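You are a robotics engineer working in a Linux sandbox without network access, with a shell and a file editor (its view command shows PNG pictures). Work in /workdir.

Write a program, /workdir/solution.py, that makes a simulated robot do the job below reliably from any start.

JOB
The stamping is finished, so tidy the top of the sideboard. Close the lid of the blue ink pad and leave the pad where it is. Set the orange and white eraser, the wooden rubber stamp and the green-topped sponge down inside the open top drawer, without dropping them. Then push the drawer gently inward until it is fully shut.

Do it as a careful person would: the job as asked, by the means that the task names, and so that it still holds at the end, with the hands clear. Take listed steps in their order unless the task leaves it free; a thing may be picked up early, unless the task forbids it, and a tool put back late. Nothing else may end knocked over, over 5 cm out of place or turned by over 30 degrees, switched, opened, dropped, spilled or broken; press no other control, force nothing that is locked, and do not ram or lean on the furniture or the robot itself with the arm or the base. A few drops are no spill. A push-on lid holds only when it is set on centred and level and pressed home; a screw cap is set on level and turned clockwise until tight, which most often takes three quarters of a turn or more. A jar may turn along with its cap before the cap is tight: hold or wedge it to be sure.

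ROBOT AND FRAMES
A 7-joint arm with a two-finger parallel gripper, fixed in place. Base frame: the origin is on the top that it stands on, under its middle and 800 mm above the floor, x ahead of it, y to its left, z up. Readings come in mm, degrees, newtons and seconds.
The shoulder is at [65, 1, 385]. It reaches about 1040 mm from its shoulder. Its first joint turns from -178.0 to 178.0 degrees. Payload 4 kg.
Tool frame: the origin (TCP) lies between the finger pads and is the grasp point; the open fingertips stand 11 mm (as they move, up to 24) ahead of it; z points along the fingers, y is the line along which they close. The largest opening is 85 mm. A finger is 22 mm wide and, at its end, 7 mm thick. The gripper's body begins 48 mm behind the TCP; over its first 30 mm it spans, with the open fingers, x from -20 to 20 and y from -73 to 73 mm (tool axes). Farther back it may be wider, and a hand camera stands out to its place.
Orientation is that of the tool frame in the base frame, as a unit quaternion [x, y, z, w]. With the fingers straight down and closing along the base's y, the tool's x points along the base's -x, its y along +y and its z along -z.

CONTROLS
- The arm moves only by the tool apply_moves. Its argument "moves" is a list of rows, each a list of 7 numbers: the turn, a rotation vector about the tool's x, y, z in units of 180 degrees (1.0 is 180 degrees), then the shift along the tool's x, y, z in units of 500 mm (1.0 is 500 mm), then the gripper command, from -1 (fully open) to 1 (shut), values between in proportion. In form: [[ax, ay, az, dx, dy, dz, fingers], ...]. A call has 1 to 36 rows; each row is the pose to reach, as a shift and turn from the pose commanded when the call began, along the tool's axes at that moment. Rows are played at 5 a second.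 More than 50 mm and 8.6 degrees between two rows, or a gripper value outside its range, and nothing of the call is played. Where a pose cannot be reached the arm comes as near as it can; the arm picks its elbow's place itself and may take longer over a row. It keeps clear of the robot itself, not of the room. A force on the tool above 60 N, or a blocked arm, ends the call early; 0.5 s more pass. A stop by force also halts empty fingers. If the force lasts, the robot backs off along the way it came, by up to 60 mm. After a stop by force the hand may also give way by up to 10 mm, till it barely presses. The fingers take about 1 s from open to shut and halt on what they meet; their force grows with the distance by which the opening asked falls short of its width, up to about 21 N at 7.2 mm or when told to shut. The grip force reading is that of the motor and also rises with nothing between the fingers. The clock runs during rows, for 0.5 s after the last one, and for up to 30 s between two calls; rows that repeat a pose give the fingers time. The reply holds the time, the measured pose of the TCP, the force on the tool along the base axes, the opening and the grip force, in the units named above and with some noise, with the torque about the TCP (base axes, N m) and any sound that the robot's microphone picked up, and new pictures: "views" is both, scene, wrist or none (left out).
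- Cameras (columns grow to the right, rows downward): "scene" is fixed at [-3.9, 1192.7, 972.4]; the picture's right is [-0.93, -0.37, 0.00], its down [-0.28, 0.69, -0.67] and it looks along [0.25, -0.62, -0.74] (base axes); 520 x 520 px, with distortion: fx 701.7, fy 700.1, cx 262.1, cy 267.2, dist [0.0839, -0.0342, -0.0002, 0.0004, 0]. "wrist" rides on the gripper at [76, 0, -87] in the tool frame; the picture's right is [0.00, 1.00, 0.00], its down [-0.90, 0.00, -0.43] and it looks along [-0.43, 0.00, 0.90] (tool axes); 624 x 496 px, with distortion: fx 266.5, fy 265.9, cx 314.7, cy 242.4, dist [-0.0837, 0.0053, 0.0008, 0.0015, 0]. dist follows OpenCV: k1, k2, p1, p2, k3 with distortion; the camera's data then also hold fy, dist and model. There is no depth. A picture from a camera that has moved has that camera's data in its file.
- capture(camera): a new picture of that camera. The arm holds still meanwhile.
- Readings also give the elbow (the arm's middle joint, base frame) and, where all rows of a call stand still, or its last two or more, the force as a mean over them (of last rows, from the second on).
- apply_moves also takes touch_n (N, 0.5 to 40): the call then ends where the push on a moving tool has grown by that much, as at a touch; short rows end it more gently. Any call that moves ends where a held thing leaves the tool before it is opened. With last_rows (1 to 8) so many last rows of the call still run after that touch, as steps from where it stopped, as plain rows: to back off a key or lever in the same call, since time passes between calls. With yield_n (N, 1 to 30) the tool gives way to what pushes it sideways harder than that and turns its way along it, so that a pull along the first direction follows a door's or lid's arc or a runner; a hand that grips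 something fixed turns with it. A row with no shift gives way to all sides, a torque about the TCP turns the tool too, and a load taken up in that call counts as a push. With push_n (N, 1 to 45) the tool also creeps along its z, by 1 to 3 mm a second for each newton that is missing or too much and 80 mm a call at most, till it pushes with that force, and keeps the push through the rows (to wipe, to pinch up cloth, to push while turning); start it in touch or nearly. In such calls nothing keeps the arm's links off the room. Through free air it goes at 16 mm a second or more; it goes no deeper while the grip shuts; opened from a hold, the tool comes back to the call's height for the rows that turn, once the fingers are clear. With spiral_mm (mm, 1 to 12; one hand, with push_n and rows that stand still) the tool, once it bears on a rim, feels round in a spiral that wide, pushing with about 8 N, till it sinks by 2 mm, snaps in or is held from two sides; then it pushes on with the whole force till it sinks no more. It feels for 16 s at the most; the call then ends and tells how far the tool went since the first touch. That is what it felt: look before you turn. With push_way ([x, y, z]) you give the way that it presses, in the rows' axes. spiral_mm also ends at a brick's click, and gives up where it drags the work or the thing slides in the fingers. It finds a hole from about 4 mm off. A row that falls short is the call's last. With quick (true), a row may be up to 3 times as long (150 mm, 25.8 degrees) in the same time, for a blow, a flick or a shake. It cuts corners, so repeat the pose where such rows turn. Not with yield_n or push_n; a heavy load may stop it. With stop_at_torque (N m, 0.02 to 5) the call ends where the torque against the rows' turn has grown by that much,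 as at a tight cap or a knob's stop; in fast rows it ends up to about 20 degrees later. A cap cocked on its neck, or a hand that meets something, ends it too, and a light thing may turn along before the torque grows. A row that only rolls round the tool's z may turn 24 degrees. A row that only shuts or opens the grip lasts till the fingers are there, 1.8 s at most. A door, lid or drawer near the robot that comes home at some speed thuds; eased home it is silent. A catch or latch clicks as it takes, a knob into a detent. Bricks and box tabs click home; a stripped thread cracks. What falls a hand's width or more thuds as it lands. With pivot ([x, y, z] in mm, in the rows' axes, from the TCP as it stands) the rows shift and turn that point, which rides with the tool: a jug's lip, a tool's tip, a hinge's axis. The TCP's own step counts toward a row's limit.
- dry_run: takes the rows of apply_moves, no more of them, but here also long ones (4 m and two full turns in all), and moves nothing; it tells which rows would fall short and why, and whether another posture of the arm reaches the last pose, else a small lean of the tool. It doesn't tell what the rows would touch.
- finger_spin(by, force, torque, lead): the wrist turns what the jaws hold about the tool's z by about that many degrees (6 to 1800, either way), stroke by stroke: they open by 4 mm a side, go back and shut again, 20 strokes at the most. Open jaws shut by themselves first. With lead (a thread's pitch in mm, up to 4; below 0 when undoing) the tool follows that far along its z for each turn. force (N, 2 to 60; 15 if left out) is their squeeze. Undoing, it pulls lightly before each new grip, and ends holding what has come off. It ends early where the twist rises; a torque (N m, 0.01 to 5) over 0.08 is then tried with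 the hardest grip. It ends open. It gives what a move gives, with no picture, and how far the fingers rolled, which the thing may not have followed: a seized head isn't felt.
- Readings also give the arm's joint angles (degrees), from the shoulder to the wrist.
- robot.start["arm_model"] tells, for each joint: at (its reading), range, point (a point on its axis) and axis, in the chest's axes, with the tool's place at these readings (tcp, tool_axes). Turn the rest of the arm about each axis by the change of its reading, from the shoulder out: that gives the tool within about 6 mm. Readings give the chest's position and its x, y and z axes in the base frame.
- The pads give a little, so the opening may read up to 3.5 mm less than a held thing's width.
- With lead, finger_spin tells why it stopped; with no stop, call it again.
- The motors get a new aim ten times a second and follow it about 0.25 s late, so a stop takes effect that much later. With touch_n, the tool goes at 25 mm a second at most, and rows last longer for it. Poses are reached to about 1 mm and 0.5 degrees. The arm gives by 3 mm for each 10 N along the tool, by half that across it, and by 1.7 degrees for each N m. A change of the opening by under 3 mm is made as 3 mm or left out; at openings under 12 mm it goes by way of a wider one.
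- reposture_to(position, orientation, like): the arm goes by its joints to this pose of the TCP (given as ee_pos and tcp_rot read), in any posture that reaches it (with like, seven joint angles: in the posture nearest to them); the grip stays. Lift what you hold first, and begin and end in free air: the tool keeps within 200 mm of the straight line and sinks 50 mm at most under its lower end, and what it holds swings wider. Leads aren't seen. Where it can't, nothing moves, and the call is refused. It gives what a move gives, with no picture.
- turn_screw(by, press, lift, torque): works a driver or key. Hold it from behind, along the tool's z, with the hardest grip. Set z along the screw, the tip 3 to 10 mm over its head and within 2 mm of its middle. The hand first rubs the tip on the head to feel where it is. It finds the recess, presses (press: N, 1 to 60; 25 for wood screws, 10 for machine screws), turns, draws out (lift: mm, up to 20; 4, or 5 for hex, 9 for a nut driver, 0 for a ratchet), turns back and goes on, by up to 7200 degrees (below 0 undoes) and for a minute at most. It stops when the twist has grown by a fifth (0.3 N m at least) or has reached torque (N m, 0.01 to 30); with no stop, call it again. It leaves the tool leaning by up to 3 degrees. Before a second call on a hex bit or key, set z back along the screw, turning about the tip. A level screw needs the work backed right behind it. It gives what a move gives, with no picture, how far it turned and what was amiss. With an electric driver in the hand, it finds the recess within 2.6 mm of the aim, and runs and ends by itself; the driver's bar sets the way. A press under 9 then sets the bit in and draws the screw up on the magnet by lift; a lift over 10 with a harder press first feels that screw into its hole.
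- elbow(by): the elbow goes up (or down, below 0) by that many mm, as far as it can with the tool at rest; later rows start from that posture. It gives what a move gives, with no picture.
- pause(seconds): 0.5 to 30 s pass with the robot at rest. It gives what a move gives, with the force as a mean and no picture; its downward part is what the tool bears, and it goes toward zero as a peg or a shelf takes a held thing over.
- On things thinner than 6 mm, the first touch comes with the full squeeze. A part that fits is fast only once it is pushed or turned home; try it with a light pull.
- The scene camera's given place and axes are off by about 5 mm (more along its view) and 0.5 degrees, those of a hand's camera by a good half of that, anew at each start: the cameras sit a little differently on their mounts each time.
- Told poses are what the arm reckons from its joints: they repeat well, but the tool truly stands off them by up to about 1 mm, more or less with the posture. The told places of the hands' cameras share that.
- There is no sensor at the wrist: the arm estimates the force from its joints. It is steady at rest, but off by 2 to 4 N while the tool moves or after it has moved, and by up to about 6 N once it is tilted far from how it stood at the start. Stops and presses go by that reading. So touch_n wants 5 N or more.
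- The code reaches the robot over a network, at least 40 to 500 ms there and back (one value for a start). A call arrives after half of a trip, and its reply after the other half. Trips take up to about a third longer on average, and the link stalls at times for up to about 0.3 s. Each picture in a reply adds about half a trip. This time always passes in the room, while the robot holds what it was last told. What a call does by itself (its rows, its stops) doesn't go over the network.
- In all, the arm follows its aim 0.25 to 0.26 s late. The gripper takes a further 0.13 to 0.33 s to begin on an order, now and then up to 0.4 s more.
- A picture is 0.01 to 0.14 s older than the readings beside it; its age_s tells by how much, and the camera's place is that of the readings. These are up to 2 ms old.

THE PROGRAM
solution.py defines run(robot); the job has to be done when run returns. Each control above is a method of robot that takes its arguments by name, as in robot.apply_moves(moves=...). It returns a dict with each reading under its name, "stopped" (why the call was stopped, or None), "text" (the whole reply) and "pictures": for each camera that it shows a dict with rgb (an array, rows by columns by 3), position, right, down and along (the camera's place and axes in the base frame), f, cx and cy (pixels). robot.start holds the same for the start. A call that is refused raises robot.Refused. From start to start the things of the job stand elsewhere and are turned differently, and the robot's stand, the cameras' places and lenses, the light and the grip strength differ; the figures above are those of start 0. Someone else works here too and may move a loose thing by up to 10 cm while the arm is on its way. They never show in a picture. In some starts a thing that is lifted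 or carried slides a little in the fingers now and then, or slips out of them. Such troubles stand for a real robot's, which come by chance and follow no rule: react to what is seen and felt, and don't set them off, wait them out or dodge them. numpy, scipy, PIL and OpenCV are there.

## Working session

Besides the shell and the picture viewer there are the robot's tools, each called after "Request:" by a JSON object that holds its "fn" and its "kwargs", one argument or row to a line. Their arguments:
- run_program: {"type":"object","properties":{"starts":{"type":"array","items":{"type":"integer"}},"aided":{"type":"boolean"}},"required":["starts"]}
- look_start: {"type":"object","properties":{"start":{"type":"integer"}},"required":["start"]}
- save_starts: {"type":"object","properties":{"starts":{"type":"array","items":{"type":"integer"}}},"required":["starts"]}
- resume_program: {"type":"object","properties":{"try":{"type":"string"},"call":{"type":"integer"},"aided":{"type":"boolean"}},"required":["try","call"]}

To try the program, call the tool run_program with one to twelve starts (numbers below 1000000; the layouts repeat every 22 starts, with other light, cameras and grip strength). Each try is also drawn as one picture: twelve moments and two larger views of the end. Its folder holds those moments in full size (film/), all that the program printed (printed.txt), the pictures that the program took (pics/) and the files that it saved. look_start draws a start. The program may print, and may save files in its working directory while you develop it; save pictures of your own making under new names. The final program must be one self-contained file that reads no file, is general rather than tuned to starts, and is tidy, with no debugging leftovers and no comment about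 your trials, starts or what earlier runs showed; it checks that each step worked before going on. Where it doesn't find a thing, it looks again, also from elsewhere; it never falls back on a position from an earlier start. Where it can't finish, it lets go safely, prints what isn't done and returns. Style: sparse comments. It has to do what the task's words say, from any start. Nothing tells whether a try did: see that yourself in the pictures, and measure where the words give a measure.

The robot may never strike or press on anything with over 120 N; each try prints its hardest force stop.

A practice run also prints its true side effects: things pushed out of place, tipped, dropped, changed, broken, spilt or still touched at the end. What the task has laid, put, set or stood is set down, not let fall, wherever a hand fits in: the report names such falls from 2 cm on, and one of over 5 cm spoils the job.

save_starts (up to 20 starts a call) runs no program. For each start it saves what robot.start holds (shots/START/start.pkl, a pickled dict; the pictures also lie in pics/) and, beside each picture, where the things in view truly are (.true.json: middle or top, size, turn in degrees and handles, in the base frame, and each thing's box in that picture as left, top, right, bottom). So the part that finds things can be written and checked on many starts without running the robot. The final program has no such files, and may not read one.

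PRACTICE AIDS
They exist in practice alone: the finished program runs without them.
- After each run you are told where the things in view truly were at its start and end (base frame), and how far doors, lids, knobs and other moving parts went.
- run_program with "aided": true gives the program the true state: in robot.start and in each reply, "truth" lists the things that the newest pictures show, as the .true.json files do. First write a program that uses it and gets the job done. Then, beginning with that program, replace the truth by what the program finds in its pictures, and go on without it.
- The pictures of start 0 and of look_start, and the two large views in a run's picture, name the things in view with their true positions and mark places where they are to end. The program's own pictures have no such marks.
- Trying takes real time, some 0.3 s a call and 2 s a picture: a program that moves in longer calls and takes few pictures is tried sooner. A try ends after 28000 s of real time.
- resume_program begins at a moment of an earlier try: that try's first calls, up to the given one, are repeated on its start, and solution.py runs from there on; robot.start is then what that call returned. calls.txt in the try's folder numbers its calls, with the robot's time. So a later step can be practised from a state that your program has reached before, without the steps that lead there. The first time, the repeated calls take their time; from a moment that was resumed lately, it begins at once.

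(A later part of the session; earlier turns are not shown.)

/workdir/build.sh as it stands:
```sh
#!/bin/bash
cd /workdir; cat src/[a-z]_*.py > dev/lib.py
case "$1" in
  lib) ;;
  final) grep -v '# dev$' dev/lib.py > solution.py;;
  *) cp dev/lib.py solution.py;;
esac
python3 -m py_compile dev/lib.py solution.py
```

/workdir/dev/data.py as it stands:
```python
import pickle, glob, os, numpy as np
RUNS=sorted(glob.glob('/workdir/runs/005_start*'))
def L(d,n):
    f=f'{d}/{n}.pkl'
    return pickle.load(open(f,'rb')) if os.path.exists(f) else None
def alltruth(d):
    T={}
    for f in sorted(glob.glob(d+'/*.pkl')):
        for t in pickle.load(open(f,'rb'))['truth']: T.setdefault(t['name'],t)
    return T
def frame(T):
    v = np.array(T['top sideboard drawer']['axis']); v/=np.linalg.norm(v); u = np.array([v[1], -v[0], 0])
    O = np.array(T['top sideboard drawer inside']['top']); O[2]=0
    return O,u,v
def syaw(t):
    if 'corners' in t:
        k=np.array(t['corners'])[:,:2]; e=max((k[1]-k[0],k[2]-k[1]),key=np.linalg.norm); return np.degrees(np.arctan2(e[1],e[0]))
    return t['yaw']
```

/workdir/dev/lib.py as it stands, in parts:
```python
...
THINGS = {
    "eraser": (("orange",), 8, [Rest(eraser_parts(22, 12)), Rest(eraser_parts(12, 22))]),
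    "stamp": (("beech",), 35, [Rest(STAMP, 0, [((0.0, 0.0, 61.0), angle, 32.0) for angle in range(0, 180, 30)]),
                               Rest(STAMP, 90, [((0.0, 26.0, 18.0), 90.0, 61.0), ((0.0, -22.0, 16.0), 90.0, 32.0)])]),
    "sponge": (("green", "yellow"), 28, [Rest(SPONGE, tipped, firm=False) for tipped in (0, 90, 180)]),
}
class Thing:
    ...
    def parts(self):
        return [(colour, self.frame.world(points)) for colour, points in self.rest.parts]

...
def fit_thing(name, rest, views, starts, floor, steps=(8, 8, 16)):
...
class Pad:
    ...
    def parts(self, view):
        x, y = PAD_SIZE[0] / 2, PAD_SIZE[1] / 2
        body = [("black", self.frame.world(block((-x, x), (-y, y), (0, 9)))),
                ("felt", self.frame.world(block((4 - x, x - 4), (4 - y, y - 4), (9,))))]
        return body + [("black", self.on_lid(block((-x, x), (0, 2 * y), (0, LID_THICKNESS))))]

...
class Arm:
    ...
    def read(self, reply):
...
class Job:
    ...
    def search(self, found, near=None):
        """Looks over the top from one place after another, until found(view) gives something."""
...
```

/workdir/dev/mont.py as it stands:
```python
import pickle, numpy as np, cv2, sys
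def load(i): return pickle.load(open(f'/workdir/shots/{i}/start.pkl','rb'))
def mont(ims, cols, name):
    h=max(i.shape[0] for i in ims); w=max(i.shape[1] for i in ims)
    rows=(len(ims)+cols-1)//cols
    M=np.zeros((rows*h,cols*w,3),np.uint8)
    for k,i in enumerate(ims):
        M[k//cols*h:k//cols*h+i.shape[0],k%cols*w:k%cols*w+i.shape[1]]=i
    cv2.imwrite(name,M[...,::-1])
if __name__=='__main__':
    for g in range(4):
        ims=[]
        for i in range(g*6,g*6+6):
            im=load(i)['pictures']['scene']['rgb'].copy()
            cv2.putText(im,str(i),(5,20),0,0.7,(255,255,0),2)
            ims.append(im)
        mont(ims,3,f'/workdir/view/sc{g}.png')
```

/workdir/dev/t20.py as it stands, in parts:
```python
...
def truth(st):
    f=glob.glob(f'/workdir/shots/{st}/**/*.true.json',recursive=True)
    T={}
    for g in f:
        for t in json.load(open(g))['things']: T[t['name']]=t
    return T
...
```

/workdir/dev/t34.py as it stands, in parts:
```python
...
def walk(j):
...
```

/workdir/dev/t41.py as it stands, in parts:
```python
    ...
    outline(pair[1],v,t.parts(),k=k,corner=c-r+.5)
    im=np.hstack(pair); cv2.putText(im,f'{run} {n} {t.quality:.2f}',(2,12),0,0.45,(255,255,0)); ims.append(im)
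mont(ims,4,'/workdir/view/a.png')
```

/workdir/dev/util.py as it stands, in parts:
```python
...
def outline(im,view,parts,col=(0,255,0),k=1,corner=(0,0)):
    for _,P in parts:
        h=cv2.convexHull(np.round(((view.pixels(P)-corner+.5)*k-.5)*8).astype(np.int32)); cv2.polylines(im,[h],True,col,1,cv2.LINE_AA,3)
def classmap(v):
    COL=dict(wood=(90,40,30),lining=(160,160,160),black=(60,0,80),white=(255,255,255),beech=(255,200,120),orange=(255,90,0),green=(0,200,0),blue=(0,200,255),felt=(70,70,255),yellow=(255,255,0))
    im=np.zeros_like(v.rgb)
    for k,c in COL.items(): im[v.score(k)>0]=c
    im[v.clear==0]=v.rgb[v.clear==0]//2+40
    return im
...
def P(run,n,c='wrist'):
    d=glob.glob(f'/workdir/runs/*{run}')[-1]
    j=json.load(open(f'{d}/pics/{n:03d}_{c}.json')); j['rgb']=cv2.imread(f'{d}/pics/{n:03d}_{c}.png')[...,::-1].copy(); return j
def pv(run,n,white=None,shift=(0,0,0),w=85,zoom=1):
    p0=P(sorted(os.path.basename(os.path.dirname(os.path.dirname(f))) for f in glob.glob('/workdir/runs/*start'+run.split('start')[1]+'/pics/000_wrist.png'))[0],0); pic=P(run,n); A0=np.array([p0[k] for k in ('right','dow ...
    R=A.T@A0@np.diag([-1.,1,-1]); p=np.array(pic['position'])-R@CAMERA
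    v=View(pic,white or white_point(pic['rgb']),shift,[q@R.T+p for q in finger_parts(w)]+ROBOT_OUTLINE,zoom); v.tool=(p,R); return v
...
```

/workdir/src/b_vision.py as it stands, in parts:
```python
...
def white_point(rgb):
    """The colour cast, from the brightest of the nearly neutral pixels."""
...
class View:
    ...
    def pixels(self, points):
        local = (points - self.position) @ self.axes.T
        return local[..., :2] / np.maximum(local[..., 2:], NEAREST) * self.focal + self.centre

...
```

Request:
{"fn": "run_program", "kwargs": {
  "starts": [190,193,194,184,178,192,212,206,216,200]
}}

```text
start 190: the program ran to its end; ended at 307 s after 129 calls; force stops 0; side effects: none; picture: runs/034_start190/film.png
truly, at the start (base frame, mm): ink pad lid middle [407.0, 274.0, 40.0], turned to 110.2 degrees (shut 0.0, open 180.0); eraser middle [13.0, 245.0, 6.0], turned 37.0 degrees; top sideboard drawer inside top [214.0, 493.0, -224.0], turned -135.0 degrees; rubber stamp middle [282.0, 388.0, 39.0], turned -147.0 degrees; sponge middle [233.0, 228.0, 16.0]; top sideboard drawer middle [173.0, 534.0, -170.0], slid to 220.0 (shut 0.0, open 308.0); ink pad middle [368.0, 312.0, 6.0], turned 135.0 degrees
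truly, at the end (base frame, mm): ink pad lid middle [368.0, 312.0, 13.0], turned to -0.0 degrees (shut 0.0, open 180.0); top sideboard drawer middle [329.0, 378.0, -170.0], slid to -0.0 (shut 0.0, open 308.0); letter scale tare button middle [445.0, 623.0, 19.0], slid to -0.0 (shut 0.0, open 2.0); ink pad middle [368.0, 312.0, 6.0], turned 135.0 degrees; letter scale middle [544.0, 601.0, 9.0], turned -135.0 degrees; tumbler middle [383.0, 170.0, 46.0], turned -135.0 degrees
truly, parts that move: ink pad lid turns from 0 (shut) to 180 (open) degrees: 110.2 at the start, -0 to 110.2 on the way, -0 at the end; top sideboard drawer slides from 0 (shut) to 308 (open) mm: 220 at the start, -0 to 220 on the way, -0 at the end; letter scale tare button slides from 0 (shut) to 2 (open) mm: -0 at the start, -0 to -0 on the way, -0 at the end; right sideboard door turns from 0 (shut) to 108 (open) degrees: 0 at the start, 0 to 0 on the way, 0 at the end; middle sideboard drawer slides from 0 (shut) to 308 (open) mm: 0 at the start, 0 to 0 on the way, 0 at the end; left sideboard door turns from 0 (shut) to 108 (open) degrees: 0 at the start, 0 to 0 on the way, 0 at the end
survey [229. 477.] 44.8 210 3 2 [-1.2 -0.6  0. ]
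pad 110 0.87; pad 110 0.88; lid True -0.4 thud
pad -13 0.96; eraser q 0.89 0.84 [0.5 2. ] p -32.0 sk 20 w 22 
eraser grip 22.0 29.0
down [-33. 124.] -30 0.1 22.0 28.5
eraser in drawer [-60. 138.] 0.78
stamp q 0.86 0.82 [-0.5  0.8] p -12.0 sk 0 w 32 
stamp grip 30.8 29.2
down [-114.   50.] 57 -0.5 30.5 28.9
stamp in drawer [-114.   52.] 0.64
sponge q 0.95 0.96 [-0.5  1. ] p 0.0 sk 0 w 60 
sponge grip 45.2 8.6
down [75. 81.] 48 1.9 45.2 8.0
sponge in drawer [75. 82.] 0.76
drawer True -9.4 click [-0.9  2.5 -0.6]
elbow 172

start 193: the program ran to its end; ended at 331 s after 165 calls; force stops 0; side effects: none; picture: runs/034_start193/film.png
truly, at the start (base frame, mm): ink pad lid middle [630.0, -180.0, 40.0], turned to 110.2 degrees (shut 0.0, open 180.0); eraser middle [285.0, -153.0, 6.0], turned 65.0 degrees; top sideboard drawer inside top [550.0, 147.0, -224.0], turned 180.0 degrees; rubber stamp middle [653.0, 57.0, 39.0], turned -12.0 degrees; sponge middle [474.0, 51.0, 16.0]; top sideboard drawer middle [550.0, 205.0, -170.0], slid to 220.0 (shut 0.0, open 308.0); mug middle [400.0, -226.0, 48.0], turned 150.0 degrees; tumbler middle [540.0, -236.0, 46.0], turned 180.0 degrees; ink pad middle [630.0, -126.0, 6.0], turned 90.0 degrees
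truly, at the end (base frame, mm): ink pad lid middle [631.0, -126.0, 13.0], turned to -0.0 degrees (shut 0.0, open 180.0); top sideboard drawer middle [550.0, -15.0, -170.0], slid to -0.0 (shut 0.0, open 308.0); letter scale tare button middle [805.0, 76.0, 19.0], slid to -0.0 (shut 0.0, open 2.0); ink pad middle [631.0, -126.0, 6.0], turned 90.0 degrees; letter scale middle [860.0, -10.0, 9.0], turned 180.0 degrees; tumbler middle [540.0, -236.0, 46.0], turned 180.0 degrees
truly, parts that move: ink pad lid turns from 0 (shut) to 180 (open) degrees: 110.2 at the start, -0 to 110.2 on the way, -0 at the end; top sideboard drawer slides from 0 (shut) to 308 (open) mm: 220 at the start, -0 to 220 on the way, -0 at the end; letter scale tare button slides from 0 (shut) to 2 (open) mm: -0 at the start, -0 to -0 on the way, -0 at the end; middle sideboard drawer slides from 0 (shut) to 308 (open) mm: 0 at the start, 0 to 0 on the way, 0 at the end; left sideboard door turns from 0 (shut) to 108 (open) degrees: 0 at the start, 0 to 0 on the way, 0 at the end
survey [548. 127.] 360.1 209 3 2 [ 0.1 -0.4  4.5]
pad 110 0.86; pad 111 0.86; lid True -0.4 thud
pad -12 0.88; eraser q 0.88 0.87 [1. 0.] p -12.0 sk 0 w 22 
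eraser grip 22.0 39.9
down [  3. 131.] -93 -0.1 22.0 39.6
eraser in drawer [  0. 135.] 0.67
stamp q 0.93 0.93 [0.5 0. ] p 0.0 sk 0 w 32 
stamp grip 31.1 39.2
down [-54. 124.] -96 0.2 31.1 40.1
stamp in drawer [-56. 124.] 0.66
sponge q 0.97 0.97 [0. 0.] p 0.0 sk 0 w 60 
sponge grip 45.1 8.0
down [75. 81.] 48 4.3 45.1 7.6
sponge in drawer [70. 82.] 0.76
drawer True -10.2 click [4.6 2.2 2.9]
elbow 161

start 194: the program ran to its end; ended at 350 s after 158 calls; force stops 0; side effects: none; picture: runs/034_start194/film.png
truly, at the start (base frame, mm): ink pad lid middle [505.0, -144.0, 40.0], turned to 110.2 degrees (shut 0.0, open 180.0); eraser middle [188.0, -26.0, 6.0], turned 56.0 degrees; top sideboard drawer inside top [550.0, 147.0, -224.0], turned 180.0 degrees; rubber stamp middle [506.0, -11.0, 39.0], turned -170.0 degrees; sponge middle [403.0, 65.0, 16.0]; top sideboard drawer middle [550.0, 205.0, -170.0], slid to 220.0 (shut 0.0, open 308.0); ink pad middle [505.0, -90.0, 6.0], turned 90.0 degrees; tumbler middle [415.0, -200.0, 46.0], turned 180.0 degrees; mug middle [274.0, -190.0, 48.0], turned 150.0 degrees; letter scale tare button middle [805.0, 76.0, 19.0], slid to -0.0 (shut 0.0, open 2.0); letter scale middle [860.0, -10.0, 9.0], turned 180.0 degrees
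truly, at the end (base frame, mm): ink pad lid middle [505.0, -90.0, 13.0], turned to -0.0 degrees (shut 0.0, open 180.0); top sideboard drawer middle [550.0, -15.0, -170.0], slid to -0.0 (shut 0.0, open 308.0); letter scale tare button middle [805.0, 76.0, 19.0], slid to -0.0 (shut 0.0, open 2.0); ink pad middle [505.0, -90.0, 6.0], turned 90.0 degrees; letter scale middle [860.0, -10.0, 9.0], turned 180.0 degrees; tumbler middle [415.0, -200.0, 46.0], turned 180.0 degrees
truly, parts that move: ink pad lid turns from 0 (shut) to 180 (open) degrees: 110.2 at the start, -0 to 110.2 on the way, -0 at the end; top sideboard drawer slides from 0 (shut) to 308 (open) mm: 220 at the start, -0 to 220 on the way, -0 at the end; letter scale tare button slides from 0 (shut) to 2 (open) mm: -0 at the start, -0 to -0 on the way, -0 at the end; right sideboard door turns from 0 (shut) to 108 (open) degrees: 0 at the start, 0 to 0 on the way, 0 at the end; left sideboard door turns from 0 (shut) to 108 (open) degrees: 0 at the start, 0 to 0 on the way, 0 at the end
survey [548. 127.] 360.0 209 3 2 [-0.4  1.   1.2]
pad 110 0.87; pad 109 0.87; lid True -0.8 thud
pad -12 0.92; eraser q 0.88 0.89 [ 0.5 -1. ] p -32.0 sk 0 w 22 
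eraser grip 22.1 22.7
down [-135.   48.] 42 -0.8 22.1 22.5
eraser in drawer [-143.   44.] 0.78
stamp q 0.54 0.58 [0.2 0.2] p 0.0 sk 0 w 32 
stamp grip 31.2 23.3
down [-24. 121.] -96 -0.2 31.2 22.7
stamp in drawer [-25. 122.] 0.64
sponge q 0.97 0.96 [-0.2  0. ] p 0.0 sk 0 w 60 
sponge grip 45.6 8.2
down [75. 81.] 48 4.0 45.1 7.5
sponge in drawer [70. 83.] 0.77
drawer True -10.6 click [ 1.8 -2.1  1.6]
elbow 132

start 184: the program ran to its end; ended at 314 s after 161 calls; force stops 0; side effects: none; picture: runs/034_start184/film.png
truly, at the start (base frame, mm): ink pad lid middle [573.0, 318.0, 40.0], turned to 110.2 degrees (shut 0.0, open 180.0); eraser middle [151.0, 189.0, 6.0], turned -168.0 degrees; top sideboard drawer inside top [285.0, 493.0, -224.0], turned -135.0 degrees; rubber stamp middle [511.0, 480.0, 39.0], turned 16.0 degrees; sponge middle [338.0, 240.0, 16.0]; top sideboard drawer middle [244.0, 534.0, -170.0], slid to 220.0 (shut 0.0, open 308.0); letter scale tare button middle [516.0, 623.0, 19.0], slid to -0.0 (shut 0.0, open 2.0); ink pad middle [535.0, 356.0, 6.0], turned 135.0 degrees
truly, at the end (base frame, mm): ink pad lid middle [535.0, 356.0, 13.0], turned to -0.0 degrees (shut 0.0, open 180.0); top sideboard drawer middle [400.0, 378.0, -170.0], slid to -0.0 (shut 0.0, open 308.0); letter scale tare button middle [516.0, 623.0, 19.0], slid to -0.0 (shut 0.0, open 2.0); ink pad middle [535.0, 356.0, 6.0], turned 135.0 degrees; letter scale middle [615.0, 601.0, 9.0], turned -135.0 degrees; tumbler middle [549.0, 215.0, 46.0], turned -135.0 degrees
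truly, parts that move: ink pad lid turns from 0 (shut) to 180 (open) degrees: 110.2 at the start, -0 to 110.2 on the way, -0 at the end; top sideboard drawer slides from 0 (shut) to 308 (open) mm: 220 at the start, -0 to 220 on the way, -0 at the end; letter scale tare button slides from 0 (shut) to 2 (open) mm: -0 at the start, -0 to -0 on the way, -0 at the end; right sideboard door turns from 0 (shut) to 108 (open) degrees: 0 at the start, 0 to 0 on the way, 0 at the end; middle sideboard drawer slides from 0 (shut) to 308 (open) mm: 0 at the start, 0 to 0 on the way, 0 at the end; desk lamp switch slides from 0 (shut) to 2 (open) mm: -0 at the start, -0 to -0 on the way, -0 at the end; left sideboard door turns from 0 (shut) to 108 (open) degrees: 0 at the start, 0 to 0 on the way, 0 at the end
survey [298. 477.] 44.9 209 3 2 [ 0.6 -0.6  0.6]
pad 109 0.79; pad 110 0.86; lid True -0.5 thud
pad -11 0.93; eraser q 0.92 0.92 [1.  0.2] p -12.0 sk 0 w 22 
eraser grip 22.1 20.3
down [  3. 131.] -90 -0.7 22.1 19.7
eraser in drawer [  2. 136.] 0.79
stamp q 0.92 0.91 [0. 0.] p 0.0 sk 0 w 32 
stamp grip 31.2 19.6
down [-54. 124.] -93 -0.3 31.2 19.8
stamp in drawer [-55. 126.] 0.7
sponge q 0.96 0.94 [-0.5  0.5] p 0.0 sk 0 w 60 
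sponge grip 47.2 7.5
down [72. 76.] 54 3.6 46.7 7.3
sponge in drawer [70. 77.] 0.77
drawer True -10.3 click [-1.4  2.  -0.4]
elbow 116

start 178: the program ran to its end; ended at 305 s after 134 calls; force stops 0; side effects: none; picture: runs/034_start178/film.png
truly, at the start (base frame, mm): ink pad lid middle [518.0, -94.0, 40.0], turned to 110.2 degrees (shut 0.0, open 180.0); eraser middle [196.0, 22.0, 6.0], turned 122.0 degrees; top sideboard drawer inside top [500.0, 197.0, -224.0], turned 180.0 degrees; rubber stamp middle [604.0, 148.0, 39.0], turned 35.0 degrees; sponge middle [386.0, 30.0, 16.0]; top sideboard drawer middle [500.0, 255.0, -170.0], slid to 220.0 (shut 0.0, open 308.0); ink pad middle [518.0, -40.0, 6.0], turned 90.0 degrees; letter scale tare button middle [755.0, 126.0, 19.0], slid to -0.0 (shut 0.0, open 2.0); marker pen middle [446.0, 261.0, -216.0], turned -95.0 degrees
truly, at the end (base frame, mm): ink pad lid middle [518.0, -40.0, 13.0], turned to -0.0 degrees (shut 0.0, open 180.0); top sideboard drawer middle [500.0, 35.0, -170.0], slid to -0.0 (shut 0.0, open 308.0); letter scale tare button middle [755.0, 126.0, 19.0], slid to -0.0 (shut 0.0, open 2.0); ink pad middle [518.0, -40.0, 6.0], turned 90.0 degrees; letter scale middle [810.0, 40.0, 9.0], turned 180.0 degrees; tumbler middle [428.0, -150.0, 46.0], turned 180.0 degrees
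truly, parts that move: ink pad lid turns from 0 (shut) to 180 (open) degrees: 110.2 at the start, -0 to 110.2 on the way, -0 at the end; top sideboard drawer slides from 0 (shut) to 308 (open) mm: 220 at the start, -0 to 220 on the way, -0 at the end; letter scale tare button slides from 0 (shut) to 2 (open) mm: -0 at the start, -0 to -0 on the way, -0 at the end; middle sideboard drawer slides from 0 (shut) to 308 (open) mm: 0 at the start, 0 to 0 on the way, 0 at the end; right sideboard door turns from 0 (shut) to 108 (open) degrees: 0 at the start, 0 to 0 on the way, 0 at the end; left sideboard door turns from 0 (shut) to 108 (open) degrees: 0 at the start, 0 to 0 on the way, 0 at the end
survey [500. 178.] -0.2 209 3 2 [0.9 0.7 5.2]
pad 110 0.87; pad 110 0.85; lid True -0.6 thud
pad 2 0.91; eraser q 0.91 0.88 [0. 0.] p -22.0 sk 0 w 62 
eraser grip 62.9 32.0
down [-150.   93.] -3 0.1 62.3 31.5
eraser in drawer [-152.   96.] 0.63
stamp q 0.87 0.83 [-0.5  0. ] p 0.0 sk 0 w 32 
stamp grip 30.7 31.2
down [-21. 121.] -63 0.1 30.7 32.0
stamp in drawer [-22. 121.] 0.68
sponge q 0.96 0.96 [-1.   1.5] p 0.0 sk 0 w 60 
sponge grip 45.6 7.9
down [78. 81.] 48 4.3 45.6 6.8
sponge in drawer [78. 80.] 0.77
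drawer True -11.2 click [ 0.8  0.  -0.6]
elbow 176

start 192: the program ran to its end; ended at 314 s after 155 calls; force stops 0; side effects: none; picture: runs/034_start192/film.png
truly, at the start (base frame, mm): ink pad lid middle [490.0, -94.0, 40.0], turned to 110.2 degrees (shut 0.0, open 180.0); eraser middle [179.0, 30.0, 6.0], turned 90.0 degrees; top sideboard drawer inside top [550.0, 197.0, -224.0], turned 180.0 degrees; rubber stamp middle [389.0, 40.0, 39.0], turned -116.0 degrees; sponge middle [614.0, -6.0, 16.0]; top sideboard drawer middle [550.0, 255.0, -170.0], slid to 220.0 (shut 0.0, open 308.0); ink pad middle [490.0, -40.0, 6.0], turned 90.0 degrees; tumbler middle [400.0, -150.0, 46.0], turned 180.0 degrees; mug middle [260.0, -140.0, 48.0], turned 150.0 degrees; letter scale tare button middle [805.0, 126.0, 19.0], slid to -0.0 (shut 0.0, open 2.0); letter scale middle [860.0, 40.0, 9.0], turned 180.0 degrees
truly, at the end (base frame, mm): ink pad lid middle [490.0, -40.0, 13.0], turned to -0.0 degrees (shut 0.0, open 180.0); top sideboard drawer middle [550.0, 35.0, -170.0], slid to 0.0 (shut 0.0, open 308.0); letter scale tare button middle [805.0, 126.0, 19.0], slid to -0.0 (shut 0.0, open 2.0); ink pad middle [490.0, -40.0, 6.0], turned 90.0 degrees; letter scale middle [860.0, 40.0, 9.0], turned 180.0 degrees; tumbler middle [400.0, -150.0, 46.0], turned 180.0 degrees
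truly, parts that move: ink pad lid turns from 0 (shut) to 180 (open) degrees: 110.2 at the start, -0 to 110.2 on the way, -0 at the end; top sideboard drawer slides from 0 (shut) to 308 (open) mm: 220 at the start, -0 to 220 on the way, 0 at the end; letter scale tare button slides from 0 (shut) to 2 (open) mm: -0 at the start, -0 to -0 on the way, -0 at the end; right sideboard door turns from 0 (shut) to 108 (open) degrees: 0 at the start, 0 to 0 on the way, 0 at the end; middle sideboard drawer slides from 0 (shut) to 308 (open) mm: 0 at the start, 0 to 0 on the way, 0 at the end; left sideboard door turns from 0 (shut) to 108 (open) degrees: 0 at the start, 0 to 0 on the way, 0 at the end
survey [550. 175.] 360.1 211 3 2 [ 1.1  1.2 10.4]
pad 110 0.91; pad 110 0.88; lid True -0.5 thud
pad 1 0.96; eraser q 0.90 0.83 [-1.  -0.5] p -32.0 sk 0 w 62 
eraser grip 62.0 23.5
down [-150.   87.] 0 0.2 62.0 23.5
eraser in drawer [-154.   89.] 0.66
stamp q 0.88 0.85 [-0.2 -0.2] p 0.0 sk 0 w 32 
stamp grip 31.2 24.0
down [-21. 123.] -96 0.7 31.2 24.1
stamp in drawer [-21. 123.] 0.52
sponge q 0.96 0.96 [-0.8  0. ] p 0.0 sk 0 w 60 
sponge grip 45.6 7.8
down [81. 81.] 48 4.4 45.6 7.1
sponge in drawer [80. 80.] 0.76
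drawer True -7.8 click [-1.1  0.9  0.7]
elbow 191

start 212: the program ran to its end; ended at 368 s after 236 calls; force stops 0; side effects: none; picture: runs/034_start212/film.png
truly, at the start (base frame, mm): ink pad lid middle [407.0, 274.0, 40.0], turned to 110.2 degrees (shut 0.0, open 180.0); eraser middle [13.0, 245.0, 6.0], turned 37.0 degrees; top sideboard drawer inside top [214.0, 493.0, -224.0], turned -135.0 degrees; rubber stamp middle [282.0, 388.0, 39.0], turned -147.0 degrees; sponge middle [233.0, 228.0, 16.0]; top sideboard drawer middle [173.0, 534.0, -170.0], slid to 220.0 (shut 0.0, open 308.0); tumbler middle [383.0, 170.0, 46.0], turned -135.0 degrees; mug middle [277.0, 79.0, 48.0], turned -165.0 degrees; ink pad middle [368.0, 312.0, 6.0], turned 135.0 degrees
truly, at the end (base frame, mm): ink pad lid middle [368.0, 312.0, 13.0], turned to -0.0 degrees (shut 0.0, open 180.0); top sideboard drawer middle [329.0, 378.0, -170.0], slid to -0.0 (shut 0.0, open 308.0); letter scale tare button middle [445.0, 623.0, 19.0], slid to -0.0 (shut 0.0, open 2.0); ink pad middle [368.0, 312.0, 6.0], turned 135.0 degrees; letter scale middle [544.0, 601.0, 9.0], turned -135.0 degrees; tumbler middle [383.0, 170.0, 46.0], turned -135.0 degrees
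truly, parts that move: ink pad lid turns from 0 (shut) to 180 (open) degrees: 110.2 at the start, -0 to 110.2 on the way, -0 at the end; top sideboard drawer slides from 0 (shut) to 308 (open) mm: 220 at the start, -0 to 220 on the way, -0 at the end; letter scale tare button slides from 0 (shut) to 2 (open) mm: -0 at the start, -0 to -0 on the way, -0 at the end; right sideboard door turns from 0 (shut) to 108 (open) degrees: 0 at the start, 0 to 0 on the way, 0 at the end; middle sideboard drawer slides from 0 (shut) to 308 (open) mm: 0 at the start, 0 to 0 on the way, 0 at the end; left sideboard door turns from 0 (shut) to 108 (open) degrees: 0 at the start, 0 to 0 on the way, 0 at the end
survey [229. 477.] 44.8 210 2 2 [ 0.6  3.1 -3.2]
pad 110 0.88; pad 110 0.88; lid True -0.5 thud
pad -13 0.96; eraser q 0.89 0.85 [0.5 2. ] p -32.0 sk 20 w 22 
eraser grip 22.0 21.2
down [-30. 127.] -33 -0.6 22.0 21.1
eraser in drawer [-55. 145.] 0.72
stamp q 0.86 0.82 [0.  0.5] p -12.0 sk 0 w 32 
stamp grip 30.8 20.7
down [-117.   53.] 54 -0.9 30.8 20.5
stamp in drawer [-115.   54.] 0.64
sponge q 0.97 0.97 [-0.5  0. ] p 0.0 sk 0 w 60 
sponge grip 46.0 8.4
down [75. 81.] 48 4.5 45.6 7.3
sponge in drawer [75. 80.] 0.77
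drawer True -8.4 click [1.1 1.2 0.6]
elbow 62

start 206: the program ran to its end; ended at 310 s after 154 calls; force stops 0; side effects: none; picture: runs/034_start206/film.png
truly, at the start (base frame, mm): ink pad lid middle [573.0, 318.0, 40.0], turned to 110.2 degrees (shut 0.0, open 180.0); eraser middle [151.0, 189.0, 6.0], turned -168.0 degrees; top sideboard drawer inside top [285.0, 493.0, -224.0], turned -135.0 degrees; rubber stamp middle [511.0, 480.0, 39.0], turned 16.0 degrees; sponge middle [338.0, 240.0, 16.0]; top sideboard drawer middle [244.0, 534.0, -170.0], slid to 220.0 (shut 0.0, open 308.0); ink pad middle [535.0, 356.0, 6.0], turned 135.0 degrees; letter scale tare button middle [516.0, 623.0, 19.0], slid to -0.0 (shut 0.0, open 2.0); tumbler middle [549.0, 215.0, 46.0], turned -135.0 degrees; mug middle [443.0, 123.0, 48.0], turned -165.0 degrees; letter scale middle [615.0, 601.0, 9.0], turned -135.0 degrees
truly, at the end (base frame, mm): ink pad lid middle [535.0, 356.0, 13.0], turned to -0.0 degrees (shut 0.0, open 180.0); top sideboard drawer middle [400.0, 378.0, -170.0], slid to -0.0 (shut 0.0, open 308.0); letter scale tare button middle [516.0, 623.0, 19.0], slid to -0.0 (shut 0.0, open 2.0); ink pad middle [535.0, 356.0, 6.0], turned 135.0 degrees; letter scale middle [615.0, 601.0, 9.0], turned -135.0 degrees; tumbler middle [549.0, 215.0, 46.0], turned -135.0 degrees
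truly, parts that move: ink pad lid turns from 0 (shut) to 180 (open) degrees: 110.2 at the start, -0 to 110.2 on the way, -0 at the end; top sideboard drawer slides from 0 (shut) to 308 (open) mm: 220 at the start, -0 to 220 on the way, -0 at the end; letter scale tare button slides from 0 (shut) to 2 (open) mm: -0 at the start, -0 to -0 on the way, -0 at the end; right sideboard door turns from 0 (shut) to 108 (open) degrees: 0 at the start, 0 to 0 on the way, 0 at the end; middle sideboard drawer slides from 0 (shut) to 308 (open) mm: 0 at the start, 0 to 0 on the way, 0 at the end; left sideboard door turns from 0 (shut) to 108 (open) degrees: 0 at the start, 0 to 0 on the way, 0 at the end
survey [300. 480.] 404.8 210 3 2 [-2.2  0.4 -3.1]
pad 110 0.83; pad 111 0.86; lid True -0.3 thud
pad -5 0.95; eraser q 0.92 0.94 [ 0. -1.] p -12.0 sk 0 w 22 
eraser grip 22.0 30.9
down [  6. 132.] -93 -0.3 22.0 30.5
eraser in drawer [ 10. 142.] 0.81
stamp q 0.93 0.93 [-0.2  0.2] p 0.0 sk 0 w 32 
stamp grip 31.2 30.7
down [-48. 125.] -93 -0.7 31.2 30.7
stamp in drawer [-47. 131.] 0.68
sponge q 0.96 0.95 [-0.5  0.5] p 0.0 sk 0 w 60 
sponge grip 46.0 8.0
down [72. 76.] 54 3.9 45.5 7.5
sponge in drawer [72. 76.] 0.75
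drawer True -9.8 click [-4.   2.4  0.4]
elbow 140

start 216: the program ran to its end; ended at 281 s after 146 calls; force stops 0; side effects: none; picture: runs/034_start216/film.png
truly, at the start (base frame, mm): ink pad lid middle [505.0, -144.0, 40.0], turned to 110.2 degrees (shut 0.0, open 180.0); eraser middle [188.0, -26.0, 6.0], turned 56.0 degrees; top sideboard drawer inside top [550.0, 147.0, -224.0], turned 180.0 degrees; rubber stamp middle [506.0, -11.0, 39.0], turned -170.0 degrees; sponge middle [403.0, 65.0, 16.0]; top sideboard drawer middle [550.0, 205.0, -170.0], slid to 220.0 (shut 0.0, open 308.0)
truly, at the end (base frame, mm): ink pad lid middle [505.0, -90.0, 13.0], turned to -0.0 degrees (shut 0.0, open 180.0); top sideboard drawer middle [550.0, -15.0, -170.0], slid to -0.0 (shut 0.0, open 308.0); letter scale tare button middle [805.0, 76.0, 19.0], slid to -0.0 (shut 0.0, open 2.0); ink pad middle [505.0, -90.0, 6.0], turned 90.0 degrees; letter scale middle [860.0, -10.0, 9.0], turned 180.0 degrees; tumbler middle [415.0, -200.0, 46.0], turned 180.0 degrees
truly, parts that move: ink pad lid turns from 0 (shut) to 180 (open) degrees: 110.2 at the start, -0 to 110.2 on the way, -0 at the end; top sideboard drawer slides from 0 (shut) to 308 (open) mm: 220 at the start, -0 to 220 on the way, -0 at the end; letter scale tare button slides from 0 (shut) to 2 (open) mm: -0 at the start, -0 to -0 on the way, -0 at the end; right sideboard door turns from 0 (shut) to 108 (open) degrees: 0 at the start, 0 to 0 on the way, 0 at the end; middle sideboard drawer slides from 0 (shut) to 308 (open) mm: 0 at the start, 0 to 0 on the way, 0 at the end; left sideboard door turns from 0 (shut) to 108 (open) degrees: 0 at the start, 0 to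 0 on the way, 0 at the end
survey [551. 127.] 360.0 210 3 2 [0.8 2.2 2.4]
pad 110 0.86; pad 108 0.88; lid True -0.4 thud
pad -13 0.84; eraser q 0.86 0.88 [0.5 0. ] p -32.0 sk 0 w 22 
eraser grip 22.1 37.0
down [-138.   48.] 42 -1.0 22.1 36.8
eraser in drawer [-140.   44.] 0.51
stamp q 0.63 0.65 [-0.2  0. ] p 0.0 sk 0 w 32 
stamp grip 31.3 36.5
down [-27. 124.] -93 -0.5 31.3 37.5
stamp in drawer [-27. 124.] 0.59
sponge q 0.97 0.97 [0.8 0. ] p 0.0 sk 0 w 60 
sponge grip 45.1 8.2
down [72. 81.] 48 4.1 45.1 7.4
sponge in drawer [70. 84.] 0.76
drawer True -10.1 click [2.1 0.1 1.5]
elbow 126

start 200: the program ran to its end; ended at 304 s after 160 calls; force stops 0; side effects: none; picture: runs/034_start200/film.png
truly, at the start (base frame, mm): ink pad lid middle [518.0, -94.0, 40.0], turned to 110.2 degrees (shut 0.0, open 180.0); eraser middle [196.0, 22.0, 6.0], turned 122.0 degrees; top sideboard drawer inside top [500.0, 197.0, -224.0], turned 180.0 degrees; rubber stamp middle [604.0, 148.0, 39.0], turned 35.0 degrees; sponge middle [386.0, 30.0, 16.0]; top sideboard drawer middle [500.0, 255.0, -170.0], slid to 220.0 (shut 0.0, open 308.0); ink pad middle [518.0, -40.0, 6.0], turned 90.0 degrees; tumbler middle [428.0, -150.0, 46.0], turned 180.0 degrees; mug middle [287.0, -140.0, 48.0], turned 150.0 degrees; letter scale tare button middle [755.0, 126.0, 19.0], slid to -0.0 (shut 0.0, open 2.0); letter scale middle [810.0, 40.0, 9.0], turned 180.0 degrees
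truly, at the end (base frame, mm): ink pad lid middle [518.0, -40.0, 13.0], turned to -0.0 degrees (shut 0.0, open 180.0); top sideboard drawer middle [500.0, 35.0, -170.0], slid to -0.0 (shut 0.0, open 308.0); letter scale tare button middle [755.0, 126.0, 19.0], slid to -0.0 (shut 0.0, open 2.0); ink pad middle [518.0, -40.0, 6.0], turned 90.0 degrees; letter scale middle [810.0, 40.0, 9.0], turned 180.0 degrees; tumbler middle [428.0, -150.0, 46.0], turned 180.0 degrees
truly, parts that move: ink pad lid turns from 0 (shut) to 180 (open) degrees: 110.2 at the start, -0 to 110.2 on the way, -0 at the end; top sideboard drawer slides from 0 (shut) to 308 (open) mm: 220 at the start, -0 to 220 on the way, -0 at the end; letter scale tare button slides from 0 (shut) to 2 (open) mm: -0 at the start, -0 to -0 on the way, -0 at the end; middle sideboard drawer slides from 0 (shut) to 308 (open) mm: 0 at the start, 0 to 0 on the way, 0 at the end; right sideboard door turns from 0 (shut) to 108 (open) degrees: 0 at the start, 0 to 0 on the way, 0 at the end; left sideboard door turns from 0 (shut) to 108 (open) degrees: 0 at the start, 0 to 0 on the way, 0 at the end
survey [500. 176.] 359.8 210 3 2 [-1.4  0.3  2.6]
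pad 111 0.9; pad 111 0.89; lid True -0.0 thud
pad 2 0.94; eraser q 0.90 0.88 [ 0.2 -0.5] p -22.0 sk 0 w 62 
eraser grip 62.4 39.0
down [-150.   93.] 0 0.7 62.4 39.2
eraser in drawer [-150.   97.] 0.53
stamp q 0.84 0.82 [0.  0.5] p 0.0 sk 0 w 32 
stamp grip 30.8 39.6
down [-21. 124.] -63 -0.7 30.8 39.9
stamp in drawer [-21. 127.] 0.62
sponge q 0.97 0.96 [0.  0.5] p 0.0 sk 0 w 60 
sponge grip 45.1 8.1
down [81. 81.] 48 3.1 45.1 7.9
sponge in drawer [86. 81.] 0.77
drawer True -8.8 click [-2.5  2.2  1.5]
elbow 73
```

```bash
cd /workdir/runs && for r in 033_start170 033_start155 034_start212 034_start200 033_start173; do echo == $r; python3 - $r <<'E'
import sys,re
L=open(sys.argv[1]+'/trace.txt').read().splitlines()
w=[int(m.group(1)) if (m:=re.search(r' w (-?\d+)',l)) else 999 for l in L]
w=[x if x else 999 for x in w]
k=min(range(len(L)),key=lambda i:w[i])
for l in L[max(0,k-6):k+4]: print(l[:130])
print(sum(x<110 for x in w))
E
done
```

```text
== 033_start170
0.0 [544, 4, 252, 180, -0, -0] q [-33, 46, -59, 91, 42, 67, 145] w 0 f [0, 0, 0] o 85.1 0.1  None
1.3 [544, 4, 252, 180, -0, -0] q [-33, 46, -59, 91, 42, 67, 145] w 0 f [0.1, -0.1, 0] o 85.1 0.1  None
2.8 [544, 4, 252, 180, -0, -0] q [-33, 46, -59, 91, 42, 67, 145] w 54 f [0, -0.1, 0.1] o 85.1 0.0  None
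5.1 [544, 4, 252, 180, -0, 0] q [-12, 34, -20, 92, 13, 56, 169] w 168 f [1.4, 0.8, -0.8] o 85.1 0.1  None
6.8 [542, 13, 252, 174, 0, -0] q [-12, 34, -22, 92, 14, 57, 161] w 166 f [0.1, -0.6, -2.4] o 85.1 0.1  None
8.3 [542, 13, 252, 174, 0, -0] q [-4, 33, -8, 92, 5, 56, 169] w 200 f [-0.3, 0.7, 0.3] o 85.1 0.1  None
1
== 033_start155
0.0 [440, 134, 306, 180, -0, -0] q [-14, 26, -48, 102, 22, 61, 139] w 0 f [0, 0, 0] o 85.2 0.0  None
1.2 [440, 134, 306, 180, -0, -0] q [-14, 26, -48, 102, 22, 61, 139] w 0 f [0.2, 0.1, 0.1] o 85.2 0.1  None
2.6 [440, 134, 306, 180, -0, -0] q [-14, 26, -48, 102, 22, 61, 139] w 64 f [0, -0.1, 0.1] o 85.2 0.0  None
4.4 [440, 134, 306, 180, -0, -0] q [2, 21, -22, 103, 9, 58, 152] w 122 f [0, 0.1, -0.6] o 85.2 0.1  None
5.7 [435, 142, 306, 177, 0, -0] q [4, 20, -22, 103, 9, 58, 148] w 126 f [0.2, -1, 1] o 85.2 0.0  None
6.7 [435, 142, 306, 177, 0, -0] q [4, 20, -22, 103, 9, 58, 148] w 126 f [0.6, -0.9, 1] o 85.2 0.0  None
1
== 034_start212
0.0 [353, 132, 209, 180, -0, 0] q [1, 23, -29, 125, 20, 36, 135] w 0 f [0, 0, 0] o 85.2 0.0  None
1.2 [353, 132, 209, 180, -0, 0] q [1, 23, -29, 125, 20, 36, 135] w 0 f [0.3, 0, 0] o 85.2 0.1  None
2.8 [352, 132, 216, 180, -0, 0] q [0, 22, -30, 125, 19, 37, 136] w 62 f [0.6, 0.5, -0.8] o 85.2 0.0  None
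4.2 [352, 131, 216, 180, -0, 0] q [13, 20, -14, 125, 9, 36, 147] w 95 f [1.2, 1.2, -0.4] o 85.2 0.0  None
5.0 [353, 132, 223, 180, -0, 0] q [12, 19, -15, 124, 8, 37, 147] w 98 f [3, 0.5, -0.7] o 85.2 0.0  None
5.8 [353, 132, 223, 180, -0, 0] q [12, 19, -15, 124, 8, 37, 147] w 97 f [2.9, 0.5, -0.7] o 85.2 0.0  None
16
== 034_start200
0.0 [441, 4, 224, 180, -0, 0] q [-36, 36, -54, 113, 37, 50, 143] w 0 f [0, 0, 0] o 85.1 0.0  None
1.2 [441, 4, 224, 180, -0, 0] q [-36, 36, -54, 113, 37, 50, 143] w 0 f [-0.2, 0.1, 0] o 85.1 0.0  None
2.9 [440, 4, 230, 180, -0, -0] q [-37, 35, -54, 113, 37, 51, 143] w 73 f [0, 0.1, -0.2] o 85.1 0.1  None
5.0 [441, 4, 230, 180, -0, 0] q [-12, 25, -16, 114, 10, 43, 170] w 181 f [0.5, 0.4, 1] o 85.1 0.1  None
6.8 [440, 15, 230, 173, 0, 0] q [-11, 25, -18, 113, 11, 44, 160] w 182 f [1.2, -0.9, 0.5] o 85.1 0.1  None
7.6 [440, 15, 230, 173, 0, 0] q [-11, 25, -18, 113, 11, 44, 160] w 182 f [1.2, -0.9, 0.5] o 85.1 0.0  None
1
== 033_start173
0.0 [604, -22, 212, 180, -0, 0] q [-30, 55, -56, 80, 47, 69, 149] w 0 f [0, 0, 0] o 85.1 0.1  None
1.2 [604, -22, 212, 180, -0, 0] q [-30, 55, -56, 80, 47, 69, 149] w 0 f [0, 0.2, 0] o 85.1 0.1  None
2.9 [604, -22, 230, 180, -0, 0] q [-30, 54, -57, 79, 46, 71, 150] w 92 f [-0.3, -1.2, 1.6] o 85.1 0.0  None
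4.9 [604, -22, 230, 180, -0, 0] q [-16, 44, -24, 80, 19, 61, 168] w 184 f [-1.7, 0.4, 0.2] o 85.1 0.1  None
6.4 [587, 17, 230, 152, 3, 0] q [-9, 42, -19, 81, 13, 61, 141] w 218 f [0, 0.7, 0.7] o 85.1 0.0  None
7.8 [587, 17, 230, 152, 2, 0] q [-1, 40, -4, 82, 2, 60, 149] w 258 f [-0.4, -0.5, 2.9] o 85.1 0.2  None
1
```

```bash
cd /workdir/dev && cat > t43.py <<'E'
from util import *
from t20 import truth
import sys,pickle
runs=[os.path.basename(d) for d in sorted(glob.glob('/workdir/runs/0*')) if os.path.basename(d)[:3] in ('020','021','033','034','025')]
rest=THINGS['stamp'][2][0]; res=[]
for run in runs:
    ns=sorted(int(os.path.basename(f).split('_')[0]) for f in glob.glob(f'/workdir/runs/{run}/pics/*wrist.png'))[1:22]
    T=truth(int(run.split('start')[1])%22); s=T['rubber stamp']; c=s.get('centre',s.get('middle')); place=(c[0],c[1],s['yaw'])
    white=white_point(P(run,ns[0])['rgb'])
    for n in ns:
        pic=P(run,n); A=np.array([pic[k] for k in ('right','down','along')]); d=A@(np.r_[c[:2],40]-pic['position'])
        if d[2]<60 or abs(d[0]/d[2])>0.35 or not -0.6<d[1]/d[2]<0.3 or d[2]>260: continue
        res.append((run,n,white,place))
pickle.dump(res,open('stamp_set.pkl','wb')); print(len(res))
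E
python3 t43.py; cat > t44.py <<'E'
from util import *
import pickle
S=pickle.load(open('stamp_set.pkl','rb')); rest=THINGS['stamp'][2][0]; R=[]
for run,n,white,place in S:
    v=pv(run,n,white); t=fit_thing('stamp',rest,[v],[place],0,(4,4,8)); R.append((t.quality,run,n,v,t,place))
R=[r for r in R if r[0]>0.08]
print(len(R),np.percentile([r[0] for r in R],[1,5,10,25,50]).round(2)); ims=[]
for q,run,n,v,t,place in sorted(R,key=lambda r:r[0])[:20]:
    c=v.pixels(np.r_[place[:2],35]); r=int(max(30,min(170,60*v.focal/np.linalg.norm(v.position-np.r_[place[:2],35]))))
    pair=[]
    for im in (v.rgb,classmap(v)):
        im=cv2.getRectSubPix(im,(2*r,2*r),tuple(map(float,c))); k=220/(2*r); im=cv2.resize(im,(220,220)); pair.append(im)
    outline(pair[1],v,t.parts(),k=k,corner=c-r+.5)
    im=np.hstack(pair); cv2.putText(im,f'{run} {n} {t.quality:.2f}',(2,12),0,0.45,(255,255,0)); ims.append(im)
mont(ims,4,'/workdir/view/a.png')
E
python3 t44.py
```

```text
125
125 [0.36 0.47 0.55 0.67 0.81]
```

View /workdir/view/a.png

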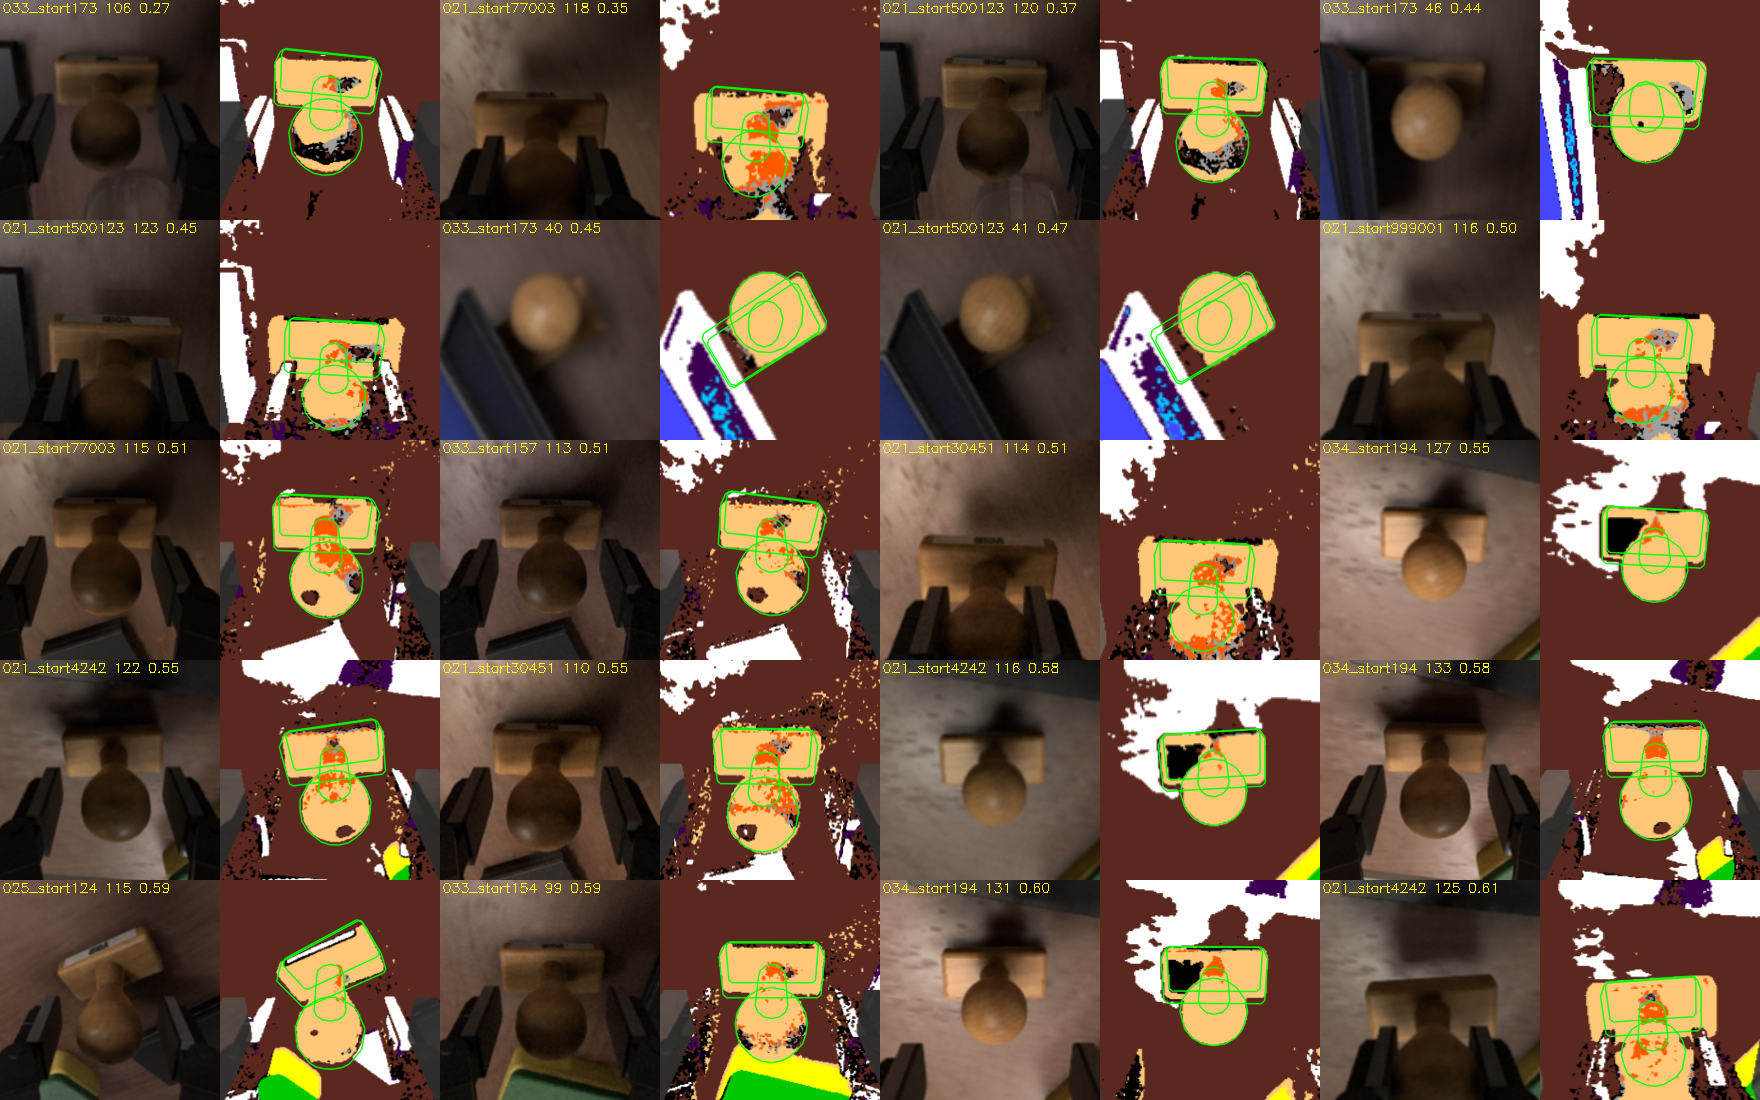

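```bash
cd /workdir && ./build.sh final && python3 -m pyflakes solution.py 2>&1 | head; awk 'length>120{print FILENAME": "FNR": "length}' solution.py; python3 - <<'E'
import ast,re,collections
s=open('/workdir/solution.py').read(); t=ast.parse(s)
names=collections.Counter(re.findall(r'[A-Za-z_]\w*',s))
for n in ast.walk(t):
    if isinstance(n,(ast.FunctionDef,ast.ClassDef)) and names[n.name]<2: print('unused',n.name)
    if isinstance(n,ast.Name) and isinstance(n.ctx,ast.Store) and names[n.id]<2: print('unused var',n.id)
    if isinstance(n,ast.Attribute) and isinstance(n.ctx,ast.Store) and names[n.attr]<2: print('unused attr',n.attr)
E
grep -n "print\|open(\|dev\|trace" solution.py; grep -n "^# ---" -B3 -A2 solution.py | head -70; sed -n 12,48p src/d_plan.py
```

```text
python3.13: No module named pyflakes
solution.py: 214: 123
solution.py: 362: 124
solution.py: 371: 121
solution.py: 397: 121
solution.py: 498: 122
solution.py: 499: 122
solution.py: 609: 121
solution.py: 626: 121
solution.py: 652: 122
solution.py: 862: 123
solution.py: 882: 121
solution.py: 1078: 123
solution.py: 1081: 124
solution.py: 1106: 126
solution.py: 1186: 121
solution.py: 1194: 129
solution.py: 1289: 126
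solution.py: 1312: 121
unused run
1519:        print(f"Nothing is done: {trouble}.")
1529:            print(f"Not done: {step} ({trouble}).")
147-    return finger + [part * (1, -1, 1) for part in finger] + [block((-20, 20), (-38, 38), (-85, -52))]
148-
149-
150:# ---------------------------------------------------------------- pictures
151-
152-NEAREST = 20.0
--
346-    return max((climb(gain, start, (0.5, 0.5, 1), 3) for start in starts), key=lambda found: found[1])[0]
347-
348-
349:# ---------------------------------------------------------------- what is in the room
350-
351-class Rest:
--
629-    return solids(raised, 20, 3), solids(flat, 20, 0)
630-
631-
632:# ---------------------------------------------------------------- planning
633-
634-SHOULDER, UPPER_ARM, FOREARM, WRIST = np.array([60.0, 0.0, 385.0]), 421.0, 314.0, 311.0
--
958-            yield path
959-
960-
961:# ---------------------------------------------------------------- the arm
962-
963-class Arm:
--
1048-            self.read(self.robot.elbow(by=200))
1049-
1050-
1051:# ---------------------------------------------------------------- the job
1052-
1053-HOVER, CARRY_GAP = 150.0, 45.0
    corners = np.array(corners, float)
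    steps = [np.linspace(a, b, int(np.linalg.norm(b - a) / spacing) + 1, endpoint=False)
             for a, b in zip(corners, corners[1:])]
    return np.concatenate(steps + [corners[-1:]])


@functools.lru_cache(maxsize=None)
def hand_points(opening):
    """Points on the skin of the hand and the wrist, in the tool frame."""
    half, tip = opening / 2, fingertip(opening)
    knuckle = knuckle_reach(opening)
    finger = outline_points([(11, half, tip), (11, half + 7.5, tip), (11, half + 7.5, tip - 33), (19, half + 9, tip - 35),
                             (19, half + 31, tip - 48), (19, knuckle, -68), (19, knuckle, -92)])
    palm = outline_points([(20, half, tip - 38), (20, 10, -50), (30, 10, -90)], 20)
    quarter = np.r_[finger, palm]
    return np.concatenate([quarter * (x, y, 1) for x in (1, -1) for y in (1, -1)] + [
        block((-55, -35), (-16, 16), (-125, -83)), block((45, 65, 95), (-15, 15), (-115, -82)),
        block((70,), (-45, 0, 45), (-170, -150)), block((40,), (-45, 45), (-170, -150)),
        drum(46, np.arange(-130, -270, -25), 10), drum(62, (-270, -315, -360), 10)])


def raised(pose, by):
    return pose + np.array([0, 0, by, 0, 0, 0])


def at_height(pose, height):
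    return raised(pose, height - pose[2])


def between(poses, step, turn_step):
    """Evenly spaced poses from each of these to the next, without the first."""
    path = []
    for a, b in zip(poses, poses[1:]):
        count = max(np.linalg.norm(b[:3] - a[:3]) / step, np.linalg.norm(b[3:] - a[3:]) / turn_step, 1)
        path += list(np.linspace(a, b, int(np.ceil(count)) + 1)[1:])
```

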